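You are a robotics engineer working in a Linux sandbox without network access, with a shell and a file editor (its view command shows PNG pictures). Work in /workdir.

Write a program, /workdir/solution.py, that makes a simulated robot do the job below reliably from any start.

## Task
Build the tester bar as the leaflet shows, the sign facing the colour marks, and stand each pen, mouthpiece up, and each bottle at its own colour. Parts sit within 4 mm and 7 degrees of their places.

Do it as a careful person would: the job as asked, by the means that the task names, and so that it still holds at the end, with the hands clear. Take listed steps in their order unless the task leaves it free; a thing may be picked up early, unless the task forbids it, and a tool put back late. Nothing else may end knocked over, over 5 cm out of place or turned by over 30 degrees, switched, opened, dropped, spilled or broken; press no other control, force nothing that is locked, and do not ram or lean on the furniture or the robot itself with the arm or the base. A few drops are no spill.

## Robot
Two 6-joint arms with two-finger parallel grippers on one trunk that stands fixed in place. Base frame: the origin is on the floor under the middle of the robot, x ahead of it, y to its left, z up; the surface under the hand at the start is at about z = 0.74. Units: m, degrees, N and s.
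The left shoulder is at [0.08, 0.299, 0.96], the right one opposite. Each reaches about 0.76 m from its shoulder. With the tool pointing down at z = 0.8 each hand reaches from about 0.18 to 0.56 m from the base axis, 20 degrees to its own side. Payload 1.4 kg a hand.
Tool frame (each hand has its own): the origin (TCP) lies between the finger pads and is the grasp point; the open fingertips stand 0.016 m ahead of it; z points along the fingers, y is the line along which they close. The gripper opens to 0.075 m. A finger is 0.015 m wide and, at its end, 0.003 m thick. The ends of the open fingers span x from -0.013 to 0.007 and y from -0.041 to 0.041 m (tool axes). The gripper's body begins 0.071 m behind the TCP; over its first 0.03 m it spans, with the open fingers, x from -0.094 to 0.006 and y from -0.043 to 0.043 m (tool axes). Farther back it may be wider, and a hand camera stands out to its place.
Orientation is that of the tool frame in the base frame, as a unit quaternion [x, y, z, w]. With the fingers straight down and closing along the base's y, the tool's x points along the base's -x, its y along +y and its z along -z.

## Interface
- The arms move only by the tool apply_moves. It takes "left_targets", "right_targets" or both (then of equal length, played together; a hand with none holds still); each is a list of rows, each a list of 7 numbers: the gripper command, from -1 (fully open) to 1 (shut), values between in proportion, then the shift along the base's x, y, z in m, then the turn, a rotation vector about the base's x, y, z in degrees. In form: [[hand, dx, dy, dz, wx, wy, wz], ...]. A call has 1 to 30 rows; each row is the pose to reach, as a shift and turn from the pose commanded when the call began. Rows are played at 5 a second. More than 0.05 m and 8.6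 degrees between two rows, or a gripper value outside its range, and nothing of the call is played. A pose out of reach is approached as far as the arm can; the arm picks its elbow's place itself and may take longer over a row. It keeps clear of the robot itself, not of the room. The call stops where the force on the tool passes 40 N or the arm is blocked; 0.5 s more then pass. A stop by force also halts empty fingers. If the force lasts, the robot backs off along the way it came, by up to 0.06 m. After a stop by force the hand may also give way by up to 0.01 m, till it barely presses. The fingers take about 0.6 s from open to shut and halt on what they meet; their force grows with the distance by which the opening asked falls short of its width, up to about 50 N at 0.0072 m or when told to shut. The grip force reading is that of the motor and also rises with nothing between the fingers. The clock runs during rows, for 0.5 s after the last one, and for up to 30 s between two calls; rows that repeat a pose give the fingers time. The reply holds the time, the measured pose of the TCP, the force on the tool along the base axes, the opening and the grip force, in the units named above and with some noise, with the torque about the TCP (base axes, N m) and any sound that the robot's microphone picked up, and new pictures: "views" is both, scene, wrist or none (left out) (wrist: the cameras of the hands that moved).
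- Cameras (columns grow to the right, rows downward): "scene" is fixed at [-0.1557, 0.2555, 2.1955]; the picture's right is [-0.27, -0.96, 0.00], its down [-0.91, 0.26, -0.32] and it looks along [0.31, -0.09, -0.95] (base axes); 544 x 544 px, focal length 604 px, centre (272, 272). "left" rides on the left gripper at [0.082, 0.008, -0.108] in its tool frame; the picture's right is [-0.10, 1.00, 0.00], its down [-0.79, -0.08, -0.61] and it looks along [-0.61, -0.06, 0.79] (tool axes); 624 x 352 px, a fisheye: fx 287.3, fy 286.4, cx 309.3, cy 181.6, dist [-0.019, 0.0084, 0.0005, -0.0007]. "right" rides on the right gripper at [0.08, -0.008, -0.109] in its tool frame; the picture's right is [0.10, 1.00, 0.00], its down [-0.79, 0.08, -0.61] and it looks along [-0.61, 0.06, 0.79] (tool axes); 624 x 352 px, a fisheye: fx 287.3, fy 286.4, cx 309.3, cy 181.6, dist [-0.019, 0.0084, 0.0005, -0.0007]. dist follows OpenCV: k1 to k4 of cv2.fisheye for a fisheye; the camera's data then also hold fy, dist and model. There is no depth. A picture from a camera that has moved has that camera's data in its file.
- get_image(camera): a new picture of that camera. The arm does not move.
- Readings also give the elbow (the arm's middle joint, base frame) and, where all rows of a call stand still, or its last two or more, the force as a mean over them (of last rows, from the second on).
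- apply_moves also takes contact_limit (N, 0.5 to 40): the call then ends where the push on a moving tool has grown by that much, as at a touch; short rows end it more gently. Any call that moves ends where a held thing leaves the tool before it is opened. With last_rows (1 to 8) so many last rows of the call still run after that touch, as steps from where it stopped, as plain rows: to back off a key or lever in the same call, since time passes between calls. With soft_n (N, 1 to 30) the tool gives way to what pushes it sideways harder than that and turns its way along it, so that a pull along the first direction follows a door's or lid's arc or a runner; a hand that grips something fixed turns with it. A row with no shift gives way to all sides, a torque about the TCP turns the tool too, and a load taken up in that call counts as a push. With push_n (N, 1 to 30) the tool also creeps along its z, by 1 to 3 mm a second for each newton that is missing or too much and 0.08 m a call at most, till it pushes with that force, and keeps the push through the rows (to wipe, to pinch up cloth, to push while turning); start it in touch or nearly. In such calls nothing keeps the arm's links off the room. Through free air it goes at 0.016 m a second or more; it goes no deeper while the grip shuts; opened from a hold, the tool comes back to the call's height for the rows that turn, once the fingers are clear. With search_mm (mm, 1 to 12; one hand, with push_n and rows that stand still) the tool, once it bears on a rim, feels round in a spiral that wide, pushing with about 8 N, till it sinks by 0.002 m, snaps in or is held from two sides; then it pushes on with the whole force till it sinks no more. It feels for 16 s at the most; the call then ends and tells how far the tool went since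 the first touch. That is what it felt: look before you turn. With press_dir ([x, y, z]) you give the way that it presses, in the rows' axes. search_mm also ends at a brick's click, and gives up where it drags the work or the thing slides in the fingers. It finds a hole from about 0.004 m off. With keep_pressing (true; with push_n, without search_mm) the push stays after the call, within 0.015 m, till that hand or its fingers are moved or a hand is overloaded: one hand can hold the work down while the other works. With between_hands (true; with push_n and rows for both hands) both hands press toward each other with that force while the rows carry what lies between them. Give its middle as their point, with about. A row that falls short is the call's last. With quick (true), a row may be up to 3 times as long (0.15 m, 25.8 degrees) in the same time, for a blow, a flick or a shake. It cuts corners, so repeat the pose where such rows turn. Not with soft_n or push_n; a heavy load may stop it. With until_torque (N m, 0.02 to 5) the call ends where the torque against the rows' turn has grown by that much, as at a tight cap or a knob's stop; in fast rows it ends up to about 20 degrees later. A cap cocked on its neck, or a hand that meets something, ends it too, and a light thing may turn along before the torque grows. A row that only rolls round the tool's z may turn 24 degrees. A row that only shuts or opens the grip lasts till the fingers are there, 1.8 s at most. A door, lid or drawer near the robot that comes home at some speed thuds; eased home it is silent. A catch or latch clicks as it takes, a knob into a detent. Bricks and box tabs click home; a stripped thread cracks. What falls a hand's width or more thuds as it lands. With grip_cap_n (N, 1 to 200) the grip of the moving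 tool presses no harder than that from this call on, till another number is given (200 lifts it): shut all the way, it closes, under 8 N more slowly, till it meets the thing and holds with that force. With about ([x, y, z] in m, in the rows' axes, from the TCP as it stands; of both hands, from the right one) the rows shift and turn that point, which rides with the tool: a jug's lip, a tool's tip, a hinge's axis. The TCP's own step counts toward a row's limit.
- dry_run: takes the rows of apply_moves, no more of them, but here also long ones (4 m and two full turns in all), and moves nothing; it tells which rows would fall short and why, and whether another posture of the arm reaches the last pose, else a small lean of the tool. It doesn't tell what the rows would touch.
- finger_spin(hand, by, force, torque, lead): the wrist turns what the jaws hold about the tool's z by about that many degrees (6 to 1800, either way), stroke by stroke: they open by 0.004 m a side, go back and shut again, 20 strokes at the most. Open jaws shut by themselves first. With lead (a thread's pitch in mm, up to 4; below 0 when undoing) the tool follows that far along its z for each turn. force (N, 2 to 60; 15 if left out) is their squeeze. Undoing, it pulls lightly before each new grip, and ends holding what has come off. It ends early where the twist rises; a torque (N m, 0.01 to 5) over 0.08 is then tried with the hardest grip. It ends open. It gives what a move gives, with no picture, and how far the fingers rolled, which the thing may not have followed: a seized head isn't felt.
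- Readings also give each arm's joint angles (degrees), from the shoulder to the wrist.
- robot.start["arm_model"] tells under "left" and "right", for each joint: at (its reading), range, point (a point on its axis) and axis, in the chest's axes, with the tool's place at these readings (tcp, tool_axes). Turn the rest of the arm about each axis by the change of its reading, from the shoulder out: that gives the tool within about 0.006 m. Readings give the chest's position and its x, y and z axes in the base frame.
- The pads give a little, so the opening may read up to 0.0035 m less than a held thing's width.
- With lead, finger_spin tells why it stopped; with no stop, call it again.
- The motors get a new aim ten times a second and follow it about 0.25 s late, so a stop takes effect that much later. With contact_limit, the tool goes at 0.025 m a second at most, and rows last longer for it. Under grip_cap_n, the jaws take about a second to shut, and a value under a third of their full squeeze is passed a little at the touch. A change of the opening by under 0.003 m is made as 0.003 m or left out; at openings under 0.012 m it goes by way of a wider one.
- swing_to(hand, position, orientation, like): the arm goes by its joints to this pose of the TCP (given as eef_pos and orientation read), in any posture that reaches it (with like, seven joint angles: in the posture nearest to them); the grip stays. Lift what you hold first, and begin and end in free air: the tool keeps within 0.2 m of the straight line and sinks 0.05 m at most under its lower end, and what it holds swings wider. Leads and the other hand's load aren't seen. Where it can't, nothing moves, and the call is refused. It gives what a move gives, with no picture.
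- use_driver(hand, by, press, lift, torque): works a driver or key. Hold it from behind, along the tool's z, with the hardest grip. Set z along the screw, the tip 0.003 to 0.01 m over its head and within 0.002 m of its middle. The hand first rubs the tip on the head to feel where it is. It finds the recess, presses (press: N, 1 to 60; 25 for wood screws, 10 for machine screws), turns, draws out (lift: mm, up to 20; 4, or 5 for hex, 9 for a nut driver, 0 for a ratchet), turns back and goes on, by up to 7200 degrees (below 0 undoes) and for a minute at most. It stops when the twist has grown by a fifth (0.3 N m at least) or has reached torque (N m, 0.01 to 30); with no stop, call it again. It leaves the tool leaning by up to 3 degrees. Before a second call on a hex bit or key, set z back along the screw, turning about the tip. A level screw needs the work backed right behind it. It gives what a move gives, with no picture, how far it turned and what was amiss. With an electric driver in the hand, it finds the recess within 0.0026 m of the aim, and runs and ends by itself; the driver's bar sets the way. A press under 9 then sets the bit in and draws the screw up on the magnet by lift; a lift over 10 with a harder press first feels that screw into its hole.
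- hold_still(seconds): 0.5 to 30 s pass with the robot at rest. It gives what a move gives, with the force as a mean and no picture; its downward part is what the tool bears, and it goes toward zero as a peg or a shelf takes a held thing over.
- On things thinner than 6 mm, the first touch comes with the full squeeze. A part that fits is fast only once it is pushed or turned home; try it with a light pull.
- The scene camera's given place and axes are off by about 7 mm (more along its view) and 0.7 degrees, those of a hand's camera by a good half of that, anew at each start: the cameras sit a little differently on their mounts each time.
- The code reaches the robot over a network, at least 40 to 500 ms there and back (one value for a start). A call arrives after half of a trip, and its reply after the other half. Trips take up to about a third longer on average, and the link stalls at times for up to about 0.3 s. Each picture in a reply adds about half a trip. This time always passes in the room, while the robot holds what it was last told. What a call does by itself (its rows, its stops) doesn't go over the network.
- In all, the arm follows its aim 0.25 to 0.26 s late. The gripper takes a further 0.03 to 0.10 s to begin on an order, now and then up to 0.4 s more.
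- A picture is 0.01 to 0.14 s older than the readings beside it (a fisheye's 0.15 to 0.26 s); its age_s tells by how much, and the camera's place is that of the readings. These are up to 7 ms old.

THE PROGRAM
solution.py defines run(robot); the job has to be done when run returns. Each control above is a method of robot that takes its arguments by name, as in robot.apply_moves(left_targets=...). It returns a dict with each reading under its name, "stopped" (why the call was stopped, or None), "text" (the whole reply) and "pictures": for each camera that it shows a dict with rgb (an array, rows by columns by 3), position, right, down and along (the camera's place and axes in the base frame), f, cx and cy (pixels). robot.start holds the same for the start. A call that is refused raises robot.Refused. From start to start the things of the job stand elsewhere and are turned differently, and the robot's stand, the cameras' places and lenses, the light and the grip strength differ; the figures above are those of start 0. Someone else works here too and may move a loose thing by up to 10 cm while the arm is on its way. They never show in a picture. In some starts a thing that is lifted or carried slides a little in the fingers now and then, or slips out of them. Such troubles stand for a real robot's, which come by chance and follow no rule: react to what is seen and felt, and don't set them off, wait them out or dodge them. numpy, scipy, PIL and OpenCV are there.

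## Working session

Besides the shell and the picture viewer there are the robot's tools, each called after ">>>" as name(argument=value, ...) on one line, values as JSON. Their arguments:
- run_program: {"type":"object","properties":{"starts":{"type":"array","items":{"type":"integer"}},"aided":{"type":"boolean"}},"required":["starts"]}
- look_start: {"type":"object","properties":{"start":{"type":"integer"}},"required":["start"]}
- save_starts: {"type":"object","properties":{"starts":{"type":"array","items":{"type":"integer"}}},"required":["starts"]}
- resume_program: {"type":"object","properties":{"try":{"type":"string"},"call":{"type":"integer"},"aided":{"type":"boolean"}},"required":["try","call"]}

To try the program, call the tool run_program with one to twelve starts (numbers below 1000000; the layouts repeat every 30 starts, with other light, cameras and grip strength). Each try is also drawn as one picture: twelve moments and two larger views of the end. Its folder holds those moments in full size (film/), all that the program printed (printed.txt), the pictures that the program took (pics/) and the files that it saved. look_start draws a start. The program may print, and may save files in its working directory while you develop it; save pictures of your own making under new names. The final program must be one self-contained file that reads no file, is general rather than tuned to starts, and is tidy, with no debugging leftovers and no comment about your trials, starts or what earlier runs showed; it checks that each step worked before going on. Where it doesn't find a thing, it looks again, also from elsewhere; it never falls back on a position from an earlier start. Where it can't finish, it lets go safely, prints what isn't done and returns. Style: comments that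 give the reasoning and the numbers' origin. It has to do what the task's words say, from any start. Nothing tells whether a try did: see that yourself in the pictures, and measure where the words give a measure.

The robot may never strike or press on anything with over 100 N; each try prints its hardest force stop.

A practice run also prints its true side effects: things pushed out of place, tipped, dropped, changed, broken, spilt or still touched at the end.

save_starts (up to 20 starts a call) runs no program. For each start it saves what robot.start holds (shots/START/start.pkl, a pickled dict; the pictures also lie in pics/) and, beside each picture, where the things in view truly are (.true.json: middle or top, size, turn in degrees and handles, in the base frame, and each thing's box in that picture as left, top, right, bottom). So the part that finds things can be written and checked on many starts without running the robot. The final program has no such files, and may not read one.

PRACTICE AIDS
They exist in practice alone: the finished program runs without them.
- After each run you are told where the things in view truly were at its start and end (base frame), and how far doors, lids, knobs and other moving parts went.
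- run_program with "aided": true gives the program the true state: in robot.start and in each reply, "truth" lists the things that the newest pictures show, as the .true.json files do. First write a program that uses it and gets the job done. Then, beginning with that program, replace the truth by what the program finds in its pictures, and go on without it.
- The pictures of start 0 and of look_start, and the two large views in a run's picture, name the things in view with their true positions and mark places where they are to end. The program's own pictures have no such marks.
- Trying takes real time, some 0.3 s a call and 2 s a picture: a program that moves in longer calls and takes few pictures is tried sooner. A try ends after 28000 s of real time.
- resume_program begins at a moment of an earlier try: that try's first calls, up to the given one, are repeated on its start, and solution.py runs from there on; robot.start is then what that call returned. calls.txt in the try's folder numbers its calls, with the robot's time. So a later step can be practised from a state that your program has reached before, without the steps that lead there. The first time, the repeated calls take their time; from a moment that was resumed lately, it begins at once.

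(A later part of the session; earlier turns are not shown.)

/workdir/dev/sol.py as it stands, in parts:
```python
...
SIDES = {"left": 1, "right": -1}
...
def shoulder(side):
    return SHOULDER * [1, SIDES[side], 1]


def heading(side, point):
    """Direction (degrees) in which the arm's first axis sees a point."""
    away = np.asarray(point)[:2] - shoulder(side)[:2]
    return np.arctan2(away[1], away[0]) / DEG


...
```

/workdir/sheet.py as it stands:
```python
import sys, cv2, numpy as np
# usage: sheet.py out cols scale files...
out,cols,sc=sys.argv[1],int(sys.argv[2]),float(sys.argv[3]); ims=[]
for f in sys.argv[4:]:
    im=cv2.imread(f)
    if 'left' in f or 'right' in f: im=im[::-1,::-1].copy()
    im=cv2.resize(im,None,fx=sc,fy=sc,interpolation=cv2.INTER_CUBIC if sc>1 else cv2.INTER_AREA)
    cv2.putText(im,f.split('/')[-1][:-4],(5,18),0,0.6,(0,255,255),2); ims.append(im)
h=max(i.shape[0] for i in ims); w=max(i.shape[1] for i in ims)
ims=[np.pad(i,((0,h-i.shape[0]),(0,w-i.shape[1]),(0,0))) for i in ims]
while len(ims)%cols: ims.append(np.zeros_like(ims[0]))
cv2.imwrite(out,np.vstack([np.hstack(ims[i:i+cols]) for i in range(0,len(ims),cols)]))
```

```bash
cd /workdir && ls runs/004_start1/pics runs/005_start1/pics runs/006_start1/pics runs/007_start1/pics | grep -v json | tr '\n' ' '; python3 sheet.py v/a.png 3 0.8 $(ls runs/004_start1/pics/*left.png runs/004_start1/pics/*right.png | head -15)
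```

```text
runs/004_start1/pics: 000_left.png 000_right.png 000_scene.png 001_left.png 002_left.png 003_left.png 005_left.png 006_left.png 008_left.png 009_left.png 010_left.png 012_left.png 013_left.png 014_left.png 016_left.png 017_left.png 018_left.png 021_right.png 022_right.png 023_right.png  runs/005_start1/pics: 000_left.png 000_right.png 000_scene.png 002_left.png 003_left.png 005_left.png 006_left.png 007_left.png 009_left.png 010_left.png 012_left.png 013_left.png 015_left.png 016_left.png 017_left.png 019_left.png 020_left.png 021_left.png 023_left.png 024_left.png 025_left.png 027_left.png 028_left.png 030_left.png 031_left.png 033_left.png 034_left.png 035_left.png 037_left.png 042_right.png 044_right.png 045_right.png 047_right.png 048_right.png 049_right.png 051_right.png 052_right.png 053_right.png 055_right.png 056_right.png 058_right.png 059_right.png 060_right.png 062_right.png 063_right.png 064_right.png 066_right.png 067_right.png 068_right.png 070_right.png 071_right.png 072_right.png 074_right.png 075_right.png 076_right.png  runs/006_start1/pics: 000_left.png 000_right.png 000_scene.png 002_left.png 003_left.png 005_left.png 006_left.png 007_left.png 009_left.png 012_left.png 015_left.png 021_left.png 025_left.png 029_left.png 033_left.png 037_left.png 041_left.png 045_left.png 050_left.png 053_left.png 054_left.png 056_left.png 063_left.png 065_left.png 068_left.png 070_left.png 074_left.png 076_left.png 079_left.png 081_left.png 084_left.png 086_left.png  runs/007_start1/pics: 000_left.png 000_right.png 000_scene.png 005_left.png 005_scene.png 006_left.png 013_left.png 014_left.png 018_left.png 018_scene.png 020_left.png 020_scene.png 028_left.png 029_left.png 031_left.png 038_left.png 038_scene.png 039_left.png 041_left.png 041_scene.png 042_left.png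 042_scene.png 045_left.png 045_scene.png 052_left.png 054_left.png 054_scene.png 059_right.png 059_scene.png 060_right.png 066_right.png 067_right.png 075_right.png 075_scene.png 076_right.png 078_right.png 078_scene.png 079_right.png 079_scene.png 082_right.png 082_scene.png 084_right.png 084_scene.png 085_right.png 090_right.png 092_right.png 100_right.png 100_scene.png 101_right.png 103_right.png 103_scene.png 104_right.png 104_scene.png 107_right.png 107_scene.png 
```

View /workdir/v/a.png

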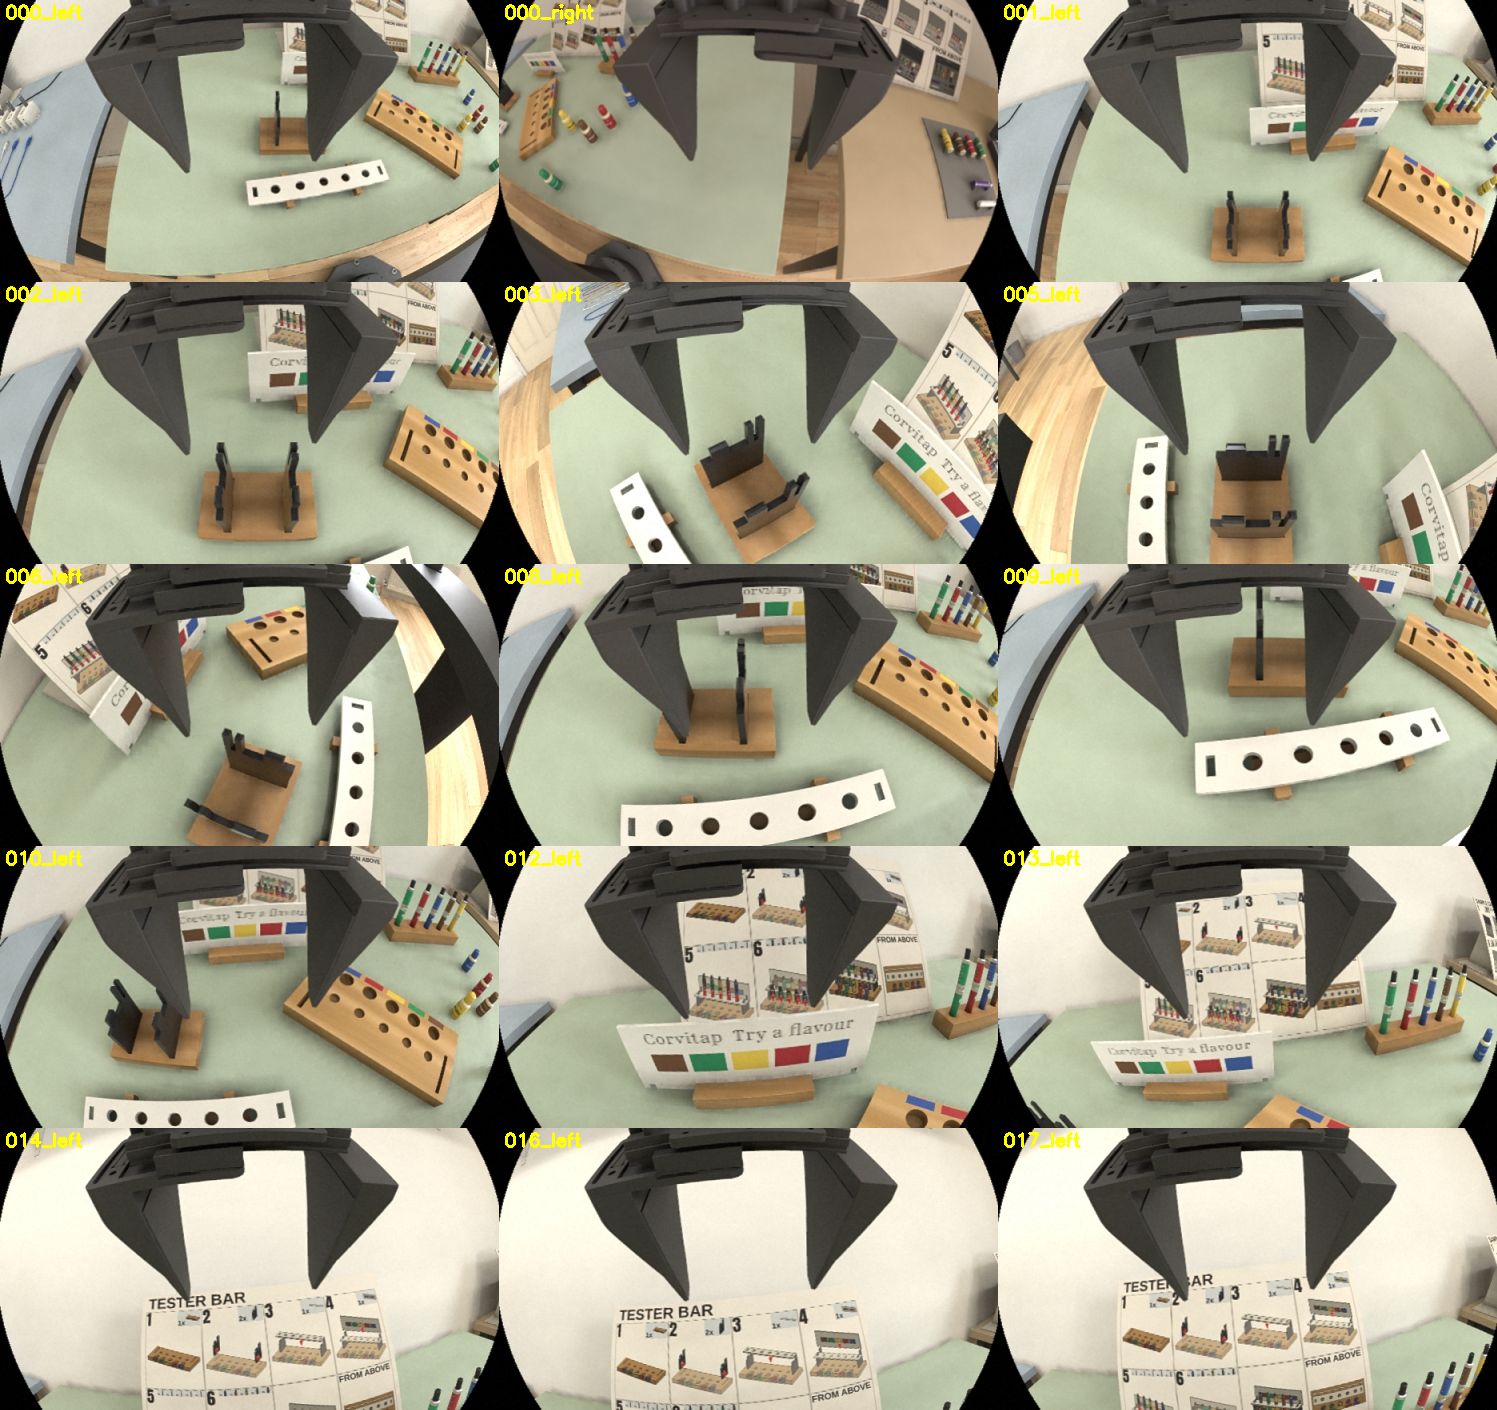

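```bash
cd /workdir && cat runs/009_start1/solution.py; head -50 runs/009_start1/out.txt | cut -c1-170; cat runs/008_start1/solution.py; head -5 runs/009_start1/calls.txt | cut -c1-250
```

```text
import sys; sys.path.insert(0,'/workdir/dev')
from core0 import *
import pickle
def run(robot):
    sys.stdout=open('out.txt','w'); log=[]
    R=Arm(robot,'right',log); R.g=1
    for p,yaw,pitch in [([.45,-.38],-10,40),([.36,-.38],-10,0)]:
        R.go(tool([*p,.9],yaw,pitch)); R.go(tool([*p,.79],yaw,pitch),joint=False)
        for z in list(np.arange(.785,.715,-.005)):
            r=R.go(tool([*p,z],yaw,pitch),hold=3); r['tag']='z'
            if r['right_wrist_force'][2]>18: break
        for d in [(0,4),(0,8),(0,12),(0,0),(0,-6),(0,-12),(0,0),(6,0),(12,0),(0,0),(-6,0),(-12,0),(0,0)]:
            r=R.go(tool([p[0]+d[0]/1000,p[1]+d[1]/1000,z],yaw,pitch),hold=3); r['tag']='xy'
        for z in np.arange(z,.79,.005):
            r=R.go(tool([*p,z],yaw,pitch),hold=3); r['tag']='up'
        R.go(tool([*p,.9],yaw,pitch),joint=False)
    pickle.dump(log,open('log.pkl','wb'))
0 right [ 0.45 -0.38  0.9 ] err [-1.6 -0.6 -2.3] [-0.2  0.9 -0.1] None [-11.9   7.  122.7  11.1  89.1  -1.6] [3.6, -1.0, 0.2] 0.0 []
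1 right [ 0.45 -0.38  0.79] err [ 1.7 -2.9  4.4] [-0.4 -0.5 -0.1] None [-12.2  22.6 132.9 -16.1  88.9  -1.8] [0.2, -0.1, 2.8] 0.0 []
2 right [ 0.45  -0.38   0.785] err [ 0.9 -2.3  3.5] [-0.4 -0.3 -0. ] None [-12.2  23.6 133.2 -17.1  88.9  -1.8] [-0.1, -0.7, 2.6] 0.0 []
3 right [ 0.45 -0.38  0.78] err [ 1.1 -2.2  4.7] [-0.4 -0.4 -0. ] None [-12.1  24.5 133.3 -18.1  88.9  -1.8] [0.4, -0.4, 2.7] 0.0 []
4 right [ 0.45  -0.38   0.775] err [ 1.1 -1.7  4.6] [-0.4 -0.4 -0. ] None [-12.1  25.5 133.5 -19.4  88.9  -1.7] [0.4, 0.4, 2.7] 0.0 []
5 right [ 0.45 -0.38  0.77] err [ 1.6 -1.9  5.5] [-0.4 -0.4 -0. ] None [-12.1  26.4 133.6 -20.4  88.9  -1.7] [1.0, -1.8, 2.0] 0.0 []
6 right [ 0.45  -0.38   0.765] err [ 1.5 -1.7  5.9] [-0.4 -0.4 -0. ] None [-12.   27.4 133.6 -21.3  88.9  -1.7] [0.0, -1.0, 2.6] 0.0 []
7 right [ 0.45 -0.38  0.76] err [ 1.9 -2.1  4.6] [-0.4 -0.3 -0. ] None [-12.1  28.7 133.6 -22.7  88.9  -1.8] [0.8, -0.6, 2.2] 0.0 []
8 right [ 0.45  -0.38   0.755] err [ 1.6 -1.9  5.3] [-0.4 -0.5 -0. ] None [-12.1  29.6 133.9 -23.9  88.9  -1.8] [0.6, 0.0, 1.7] 0.0 []
9 right [ 0.45 -0.38  0.75] err [ 1.7 -2.   7.5] [-0.4 -0.5 -0. ] None [-12.1  30.2 133.9 -24.5  88.9  -1.8] [-3.5, 1.1, 8.7] 0.0 []
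10 right [ 0.45  -0.38   0.745] err [ 1.6 -2.4 12.1] [-0.4 -0.5 -0.1] None [-12.2  30.3 134.  -24.8  88.9  -1.8] [-7.0, 0.3, 13.7] 0.0 []
11 right [ 0.45 -0.38  0.74] err [ 1.6 -2.2 16.7] [-0.4 -0.5 -0.1] None [-12.1  30.4 134.  -25.   88.9  -1.8] [-11.4, 1.2, 21.4] 0.0 []
12 right [ 0.45  -0.376  0.74 ] err [ 1.7 -5.2 16.6] [-1.  -0.5 -0.2] None [-11.7  30.4 134.  -25.   89.7  -1.7] [-10.1, 1.4, 18.2] 0.0 []
13 right [ 0.45  -0.372  0.74 ] err [ 1.8 -8.5 16.3] [-1.6 -0.4 -0.6] None [-11.2  30.5 134.1 -25.3  90.7  -1.4] [-10.7, 0.5, 17.8] 0.0 []
14 right [ 0.45  -0.368  0.74 ] err [  1.9 -11.9  16.2] [-2.4 -0.5 -1. ] None [-10.5  30.5 134.4 -25.8  92.1  -1. ] [-8.4, -1.1, 16.2] 0.0 []
15 right [ 0.45 -0.38  0.74] err [ 1.3 -3.3 16.3] [-2.  -0.6 -1.2] None [-11.3  30.5 134.3 -25.7  91.2  -1.3] [-11.9, 4.4, 19.9] 0.0 []
16 right [ 0.45  -0.386  0.74 ] err [ 1.4  2.  16.3] [-0.6 -0.9 -0.6] None [-12.3  30.5 134.3 -25.6  89.3  -1.6] [-14.5, 5.2, 21.5] 0.0 []
17 right [ 0.45  -0.392  0.74 ] err [ 1.1  6.8 16.8] [ 0.5 -1.   0.1] None [-13.1  30.5 134.2 -25.6  87.5  -2. ] [-15.3, 5.7, 22.8] 0.0 []
18 right [ 0.45 -0.38  0.74] err [ 1.5 -1.9 16.5] [-0.5 -0.9 -0. ] None [-12.1  30.4 134.3 -25.6  88.9  -1.7] [-10.1, 1.5, 20.2] 0.0 []
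19 right [ 0.456 -0.38   0.74 ] err [-4.2 -1.6 16.3] [-0.8 -0.6 -0.1] None [-11.8  30.5 134.1 -25.2  89.4  -1.7] [-15.6, 3.0, 21.4] 0.0 []
20 right [ 0.462 -0.38   0.74 ] err [-9.3 -1.6 16.3] [-0.7  0.9 -0.2] None [-11.6  30.6 132.5 -22.3  89.9  -1.6] [-18.8, 2.8, 23.3] 0.0 []
21 right [ 0.45 -0.38  0.74] err [ 1.8 -2.5 16.4] [-1.1 -0.5 -0.3] None [-11.7  30.5 134.  -25.1  89.8  -1.7] [-10.3, 2.2, 20.8] 0.0 []
22 right [ 0.444 -0.38   0.74 ] err [ 7.2 -3.  16.7] [-1.2 -1.6 -0.4] None [-11.9  30.4 135.3 -27.5  89.8  -1.7] [-6.9, 2.8, 15.8] 0.0 []
23 right [ 0.438 -0.38   0.74 ] err [12.5 -3.5 16.9] [-1.4 -2.6 -0.5] None [-12.   30.4 136.4 -29.6  89.7  -1.8] [-2.7, 2.4, 11.8] 0.0 []
24 right [ 0.45 -0.38  0.74] err [ 1.5 -2.5 16.4] [-1.2 -1.3 -0.4] None [-11.8  30.5 135.  -27.   89.8  -1.7] [-12.9, 3.3, 18.1] 0.0 []
25 right [ 0.45 -0.38  0.74] err [ 1.5 -2.5 16.4] [-1.2 -1.3 -0.4] None [-11.8  30.5 135.  -27.   89.8  -1.7] [-13.4, 3.3, 18.6] 0.0 []
26 right [ 0.45  -0.38   0.745] err [ 1.6 -2.6 11.9] [-1.2 -1.1 -0.4] None [-11.8  30.4 134.7 -26.4  89.8  -1.7] [-9.2, 2.8, 13.1] 0.0 []
27 right [ 0.45 -0.38  0.75] err [ 1.5 -2.7  7.6] [-1.1 -0.9 -0.4] None [-11.9  30.3 134.5 -25.9  89.8  -1.7] [-6.0, 1.9, 8.2] 0.0 []
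28 right [ 0.45  -0.38   0.755] err [ 1.5 -2.8  3.1] [-1.1 -0.8 -0.4] None [-11.9  30.1 134.4 -25.6  89.7  -1.7] [-1.9, 1.7, 0.1] 0.0 []
29 right [ 0.45 -0.38  0.76] err [ 1.7 -2.9 -1.5] [-1.  -0.5 -0.4] None [-11.9  30.1 134.  -24.6  89.7  -1.7] [0.6, 1.0, -2.8] 0.0 []
30 right [ 0.45  -0.38   0.765] err [-2.5 -1.  -5.4] [-0.3  0.6 -0. ] None [-11.9  29.2 133.9 -22.5  89.3  -1.7] [0.7, 0.1, -3.4] 0.0 []
31 right [ 0.45 -0.38  0.77] err [-2.8 -0.9 -3.9] [-0.3  0.6 -0. ] None [-11.9  27.8 133.9 -21.2  89.3  -1.7] [-0.6, 0.3, -2.2] 0.0 []
32 right [ 0.45  -0.38   0.775] err [-3.1 -0.6 -4.8] [-0.3  0.6 -0. ] None [-11.9  26.9 133.9 -20.2  89.3  -1.7] [0.3, 0.4, -1.9] 0.0 []
33 right [ 0.45 -0.38  0.78] err [-3.8 -0.1 -5.3] [-0.3  0.7 -0. ] None [-11.9  25.9 133.9 -19.1  89.3  -1.7] [0.2, 0.2, -2.7] 0.0 []
34 right [ 0.45  -0.38   0.785] err [-4.8 -0.4 -7.1] [-0.4  1.  -0.2] None [-11.9  25.1 133.8 -18.   89.2  -1.7] [-0.8, 0.1, -2.9] 0.0 []
35 right [ 0.45 -0.38  0.79] err [-4.2 -0.2 -7.5] [-0.4  0.8 -0.2] None [-11.9  24.2 133.6 -17.   89.2  -1.7] [-0.5, 0.4, -2.8] 0.0 []
36 right [ 0.45 -0.38  0.9 ] err [-2.3  0.4 -7.1] [-0.3  0.9 -0. ] None [-11.7   7.3 123.6   9.9  89.3  -1.5] [0.6, -0.1, -1.4] 0.0 []
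37 right [ 0.36 -0.38  0.9 ] err [-2.1  2.1  0.7] [-0.1 -0.2 -0.3] None [-14.1  19.5  99.8  60.5  90.1  -3.8] [-4.1, 1.4, -1.1] 0.0 []
38 right [ 0.36 -0.38  0.79] err [0.5 1.5 1.6] [-0.1 -0.3 -0.1] None [-14.   30.5 111.3  37.8  90.1  -4. ] [-0.3, 0.8, 2.8] 0.0 []
39 right [ 0.36  -0.38   0.785] err [0.2 1.8 2.7] [-0.1 -0.3 -0.1] None [-14.   31.  111.5  37.1  90.1  -4. ] [-0.5, 0.1, 3.0] 0.0 []
40 right [ 0.36 -0.38  0.78] err [0.9 1.6 2.9] [-0.1 -0.3  0. ] None [-14.   31.8 111.5  36.4  90.1  -4. ] [-0.2, 0.1, 0.9] 0.0 []
41 right [ 0.36  -0.38   0.775] err [1.4 0.9 2.5] [-0.1 -0.3 -0.1] None [-14.1  32.7 111.6  35.4  90.1  -4. ] [-0.5, 0.5, 1.4] 0.0 []
42 right [ 0.36 -0.38  0.77] err [3.1 0.2 4.2] [-0.2 -0.4 -0.1] None [-14.1  33.3 111.6  34.6  90.1  -4. ] [0.0, 0.1, 2.5] 0.0 []
43 right [ 0.36  -0.38   0.765] err [2.6 0.3 3.8] [-0.2 -0.4 -0.2] None [-14.2  34.  111.9  33.6  90.1  -4. ] [0.5, 0.3, 1.8] 0.0 []
44 right [ 0.36 -0.38  0.76] err [2.9 0.4 4.8] [-0.2 -0.4 -0.1] None [-14.1  34.7 112.   32.8  90.1  -4. ] [0.0, 0.2, 1.9] 0.0 []
45 right [ 0.36  -0.38   0.755] err [2.5 0.5 4.2] [-0.1 -0.3 -0.1] None [-14.1  35.5 112.2  31.9  90.1  -4. ] [-1.5, 0.7, 1.2] 0.0 []
46 right [ 0.36 -0.38  0.75] err [ 3.1 -0.2  5.3] [-0.2 -0.4 -0.2] None [-14.2  36.2 112.2  31.1  90.1  -4. ] [-0.1, 0.2, 3.1] 0.0 []
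47 right [ 0.36  -0.38   0.745] err [ 3.2  0.1 10. ] [-0.2 -0.4 -0.1] None [-14.2  36.2 112.2  31.1  90.1  -4. ] [-0.3, -0.3, 5.7] 0.0 []
48 right [ 0.36 -0.38  0.74] err [ 3.4  0.2 14.5] [-0.2 -0.4 -0.1] None [-14.1  36.3 112.2  31.   90.1  -4. ] [-1.3, 0.6, 9.0] 0.0 []
49 right [ 0.36  -0.38   0.735] err [ 3.4  0.3 19.2] [-0.2 -0.4 -0.1] None [-14.1  36.3 112.2  30.9  90.1  -4. ] [-2.1, 0.1, 12.2] 0.0 []
import sys; sys.path.insert(0,'/workdir/dev')
from core0 import *
import pickle
def run(robot):
    sys.stdout=open('out.txt','w'); log=[]
    R=Arm(robot,'right',log)
    T=tool([.42,-.12,.93],30,35)
    R.go(T); q0=ik('right',T)[0]
    def step(q,tag,hold=0):
        R.go(fk('right',q),hold=hold); log[-1]['tag']=tag; log[-1]['q']=q.copy()
    for j in range(6):
        q=q0.copy()
        for d in [.1]*22+[-.1]*34+[.1]*12:
            q[j]+=d; step(q,j)
    P=T.copy()
    for d in [1]*3+[5]*4+[-1]*30:
        P[2,3]+=d/1000; step(ik('right',P)[0],'z')
    pickle.dump(log,open('log.pkl','wb'))
1 2.9 s apply_moves
2 4.8 s apply_moves
3 6.3 s apply_moves
4 7.8 s apply_moves
5 9.3 s apply_moves
```

```bash
cd /workdir && python3 -c "
import pickle
L=pickle.load(open('runs/007_start1/log.pkl','rb'))
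r=L[5]
print({k:(v if k not in('pictures','truth','cmd') else '...') for k,v in r.items()})
for r in L:
    if r.get('stopped'): print(r['stopped'], '|', r['text'][:200])
for r in L:
    if r.get('pictures'):
        print({k:{a:b for a,b in v.items() if a!='rgb'} for k,v in r['pictures'].items()}); break
"; cat dev/calib1.py
```

```text
{'stopped': None, 'text': "time_s: 11.1\nleft_eef_pos: [0.4451, 0.0265, 0.7995]\nleft_orientation: [0.38, 0.925, -0.01, -0.012]\nleft_wrist_force: [-6.6, 5.2, 0.2]\nleft_wrist_torque: [-0.03, -0.06, 0.02]\nleft_grip_width: 0.0749\nleft_gripper_force: 0.0\nleft_joint angles: [35.7, 70.1, 0.0, 36.2, 74.8, 88.5, -9.0]\nleft_elbow: [0.278, 0.1429, 1.0502]\nright_eef_pos: [0.2977, -0.5524, 0.9621]\nright_orientation: [0.002, 1.0, -0.009, 0.001]\nright_wrist_force: [-0.1, 0.7, 0.2]\nright_wrist_torque: [0.0, -0.04, 0.0]\nright_grip_width: 0.0749\nright_gripper_force: 0.1\nright_joint angles: [-41.6, 22.9, 0.0, 81.0, 75.3, 90.7, -41.3]\nright_elbow: [0.1521, -0.3822, 1.2031]\nleft joints allow a turn about the tool's z of: [110.0, -130.0]\nchest position: [0.0, -0.0001, 0.9599]\nchest axes: [[1.0, 0.0, 0.0], [0.0, 1.0, 0.0], [0.0, 0.0, 1.0]]", 'time_s': 11.1, 'left_eef_pos': [0.4451, 0.0265, 0.7995], 'left_orientation': [0.38, 0.925, -0.01, -0.012], 'left_wrist_force': [-6.6, 5.2, 0.2], 'left_wrist_torque': [-0.03, -0.06, 0.02], 'left_grip_width': 0.0749, 'left_gripper_force': 0.0, 'left_joint angles': [35.7, 70.1, 0.0, 36.2, 74.8, 88.5, -9.0], 'left_elbow': [0.278, 0.1429, 1.0502], 'right_eef_pos': [0.2977, -0.5524, 0.9621], 'right_orientation': [0.002, 1.0, -0.009, 0.001], 'right_wrist_force': [-0.1, 0.7, 0.2], 'right_wrist_torque': [0.0, -0.04, 0.0], 'right_grip_width': 0.0749, 'right_gripper_force': 0.1, 'right_joint angles': [-41.6, 22.9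, 0.0, 81.0, 75.3, 90.7, -41.3], 'right_elbow': [0.1521, -0.3822, 1.2031], "left joints allow a turn about the tool's z of": [110.0, -130.0], 'chest position': [0.0, -0.0001, 0.9599], 'chest axes': [[1.0, 0.0, 0.0], [0.0, 1.0, 0.0], [0.0, 0.0, 1.0]], 'truth': '...', 'pictures': '...', 'cmd': '...', 'side': 'left'}
{'scene': {'position': array([ 0.1497, -0.07  ,  1.8646]), 'right': array([ 0.1037, -0.9946,  0.    ]), 'down': array([-0.9578, -0.0998, -0.2697]), 'along': array([ 0.2683,  0.028 , -0.9629]), 'f': 399.5, 'cx': 272.0, 'cy': 272.0, 'age_s': 0.053}, 'left': {'position': array([0.3485, 0.139 , 1.0192]), 'right': array([ 0.3989,  0.9169, -0.0115]), 'down': array([ 0.6401, -0.2695,  0.7194]), 'along': array([ 0.6566, -0.2943, -0.6944]), 'f': 287.3, 'cx': 309.3, 'cy': 181.6, 'fy': 286.4, 'dist': array([-0.019 ,  0.0084,  0.0005, -0.0007]), 'model': 'fisheye', 'age_s': 0.228}}
from fit0 import *
from scipy.optimize import least_squares
import os
def truepose(o,s,r):
    q=jq(r,s); return fk(s,q+o[:6])@inv(fk(s,q))@rd(r,s)
def truecam(o,s,r):
    return truepose(o,s,r)@inv(rd(r,s))@campose(r['pictures'][s])@dT(np.r_[o[6:9]/1000,np.radians(o[9:12])])
if not os.path.exists('/workdir/cal1x.pkl'):
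    D=[d for d in pickle.load(open('/workdir/cal1.pkl','rb')) if d['B'][1,3]<0.02 and d['q'][1]<60]
    def err(x,d):
        o=x[:12] if d['side']=='left' else x[12:24]; s=d['side']
        C=fk(s,d['q']+o[:6])@inv(fk(s,d['q']))@d['Cr']@dT(np.r_[o[6:9]/1000,np.radians(o[9:12])])
        Ct=d['B']@pose(rz(x[26]),[x[24]/1000,x[25]/1000,x[27]/1000])@inv(d['T']); Tt=inv(d['Cr'])@d['Tr']; C=C@Tt; Ct=Ct@Tt
        return np.r_[(Ct-C)[:3,3]*1000,np.degrees(logv(Ct[:3,:3]@C[:3,:3].T))]
    sig=np.r_[[2]*6,[4]*3,[.5]*3]; sig=np.r_[sig,sig,.3,.3,.3,.3]
    x=least_squares(lambda x:np.r_[np.concatenate([err(x,d)/[1,1,1,.2,.2,.2] for d in D]),x/sig],np.zeros(28)).x
    print(x.round(2),np.array([err(x,d) for d in D]).std(0)); pickle.dump(x,open('/workdir/cal1x.pkl','wb'))
X=pickle.load(open('/workdir/cal1x.pkl','rb')); O={'left':X[:12],'right':X[12:24]}
def drawing(p,T,o,ex,ey,xr,yr,sc,grid=10,gamma=.7):
    """picture p rectified onto a plane of frame T (object to camera); ranges in mm"""
    a,b=np.meshgrid(np.arange(xr[0],xr[1],1/sc),np.arange(yr[1],yr[0],-1/sc))
    P=(np.array(o)+a[...,None]*ex+b[...,None]*ey)/1000
    u=proj(p,app(T,P)).astype('f4'); im=cv2.remap(p['rgb'],u[...,0],u[...,1],cv2.INTER_CUBIC)[...,::-1]
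    im=(255*(im/255.)**gamma).astype('u1').copy(); ov=im.copy()
    for x in range(-200,321,grid):
        if xr[0]<=x<xr[1]: c=int(round((x-xr[0])*sc)); cv2.line(ov,(c,0),(c,9999),(0,0,255) if x else (255,0,0),1); (x%(2*grid)==0) and cv2.putText(im,str(x),(c+1,12),0,.4,(200,0,0),1)
        if yr[0]<=x<yr[1]: c=int(round((yr[1]-x)*sc)); cv2.line(ov,(0,c),(9999,c),(0,0,255) if x else (255,0,0),1); (x%(2*grid)==0) and cv2.putText(im,str(x),(0,c-1),0,.4,(200,0,0),1)
    return cv2.addWeighted(im,.7,ov,.3,0)
```

```bash
cd /workdir && python3 sheet.py v/a.png 2 1.2 runs/005_start1/pics/07[0-6]_right.png && python3 - <<'E'
import pickle,sys
sys.path.insert(0,'dev')
from sol import *
for s in range(30):
    d=pickle.load(open(f'shots/{s}/start.pkl','rb'))
    print(s,[(round(heading(k,d[k+'_eef_pos'])),round(np.linalg.norm((d[k+'_eef_pos']-shoulder(k))[:2]),2),round(d[k+'_eef_pos'][2],2)) for k in SIDES],end=' ')
E
```

```text
0 [(-3, np.float64(0.25), 1.02), (-21, np.float64(0.26), 0.96)] 1 [(32, np.float64(0.26), 0.98), (-47, np.float64(0.35), 0.96)] 2 [(-16, np.float64(0.32), 0.96), (37, np.float64(0.33), 0.96)] 3 [(-35, np.float64(0.31), 0.96), (-46, np.float64(0.26), 0.96)] 4 [(-35, np.float64(0.31), 0.96), (17, np.float64(0.31), 0.96)] 5 [(52, np.float64(0.35), 0.96), (-27, np.float64(0.26), 0.96)] 6 [(-9, np.float64(0.31), 0.96), (-22, np.float64(0.26), 0.96)] 7 [(-14, np.float64(0.27), 1.0), (-31, np.float64(0.26), 1.01)] 8 [(34, np.float64(0.26), 0.98), (30, np.float64(0.26), 1.01)] 9 [(-32, np.float64(0.28), 0.96), (30, np.float64(0.26), 1.0)] 10 [(-1, np.float64(0.27), 1.0), (-23, np.float64(0.26), 1.0)] 11 [(-22, np.float64(0.32), 0.96), (-41, np.float64(0.26), 1.02)] 12 [(28, np.float64(0.26), 0.99), (20, np.float64(0.3), 0.96)] 13 [(-14, np.float64(0.26), 0.96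), (-29, np.float64(0.26), 0.96)] 14 [(-17, np.float64(0.28), 0.96), (34, np.float64(0.3), 0.96)] 15 [(-33, np.float64(0.28), 1.01), (-36, np.float64(0.26), 1.0)] 16 [(-11, np.float64(0.24), 1.03), (-19, np.float64(0.26), 0.96)] 17 [(-35, np.float64(0.31), 0.96), (-38, np.float64(0.26), 0.96)] 18 [(31, np.float64(0.26), 0.96), (15, np.float64(0.27), 1.0)] 19 [(-28, np.float64(0.25), 1.02), (-30, np.float64(0.26), 0.96)] 20 [(41, np.float64(0.26), 0.96), (-36, np.float64(0.26), 0.96)] 21 [(-18, np.float64(0.29), 0.96), (-29, np.float64(0.26), 0.96)] 22 [(33, np.float64(0.26), 1.0), (-44, np.float64(0.26), 1.0)] 23 [(41, np.float64(0.26), 0.96), (34, np.float64(0.29), 0.96)] 24 [(2, np.float64(0.28), 0.96), (-25, np.float64(0.26), 1.0)] 25 [(-34, np.float64(0.29), 0.96), (-34, np.float64(0.26), 1.01)] 26 [(-36, np.float64(0.31), 0.96), (32, np.float64(0.28), 1.01)] 27 [(-23, np.float64(0.32), 0.96), (35, np.float64(0.3), 1.0)] 28 [(-50, np.float64(0.32), 0.98), (15, np.float64(0.27), 0.99)] 29 [(29, np.float64(0.26), 0.99), (-49, np.float64(0.26), 0.96)] 
```

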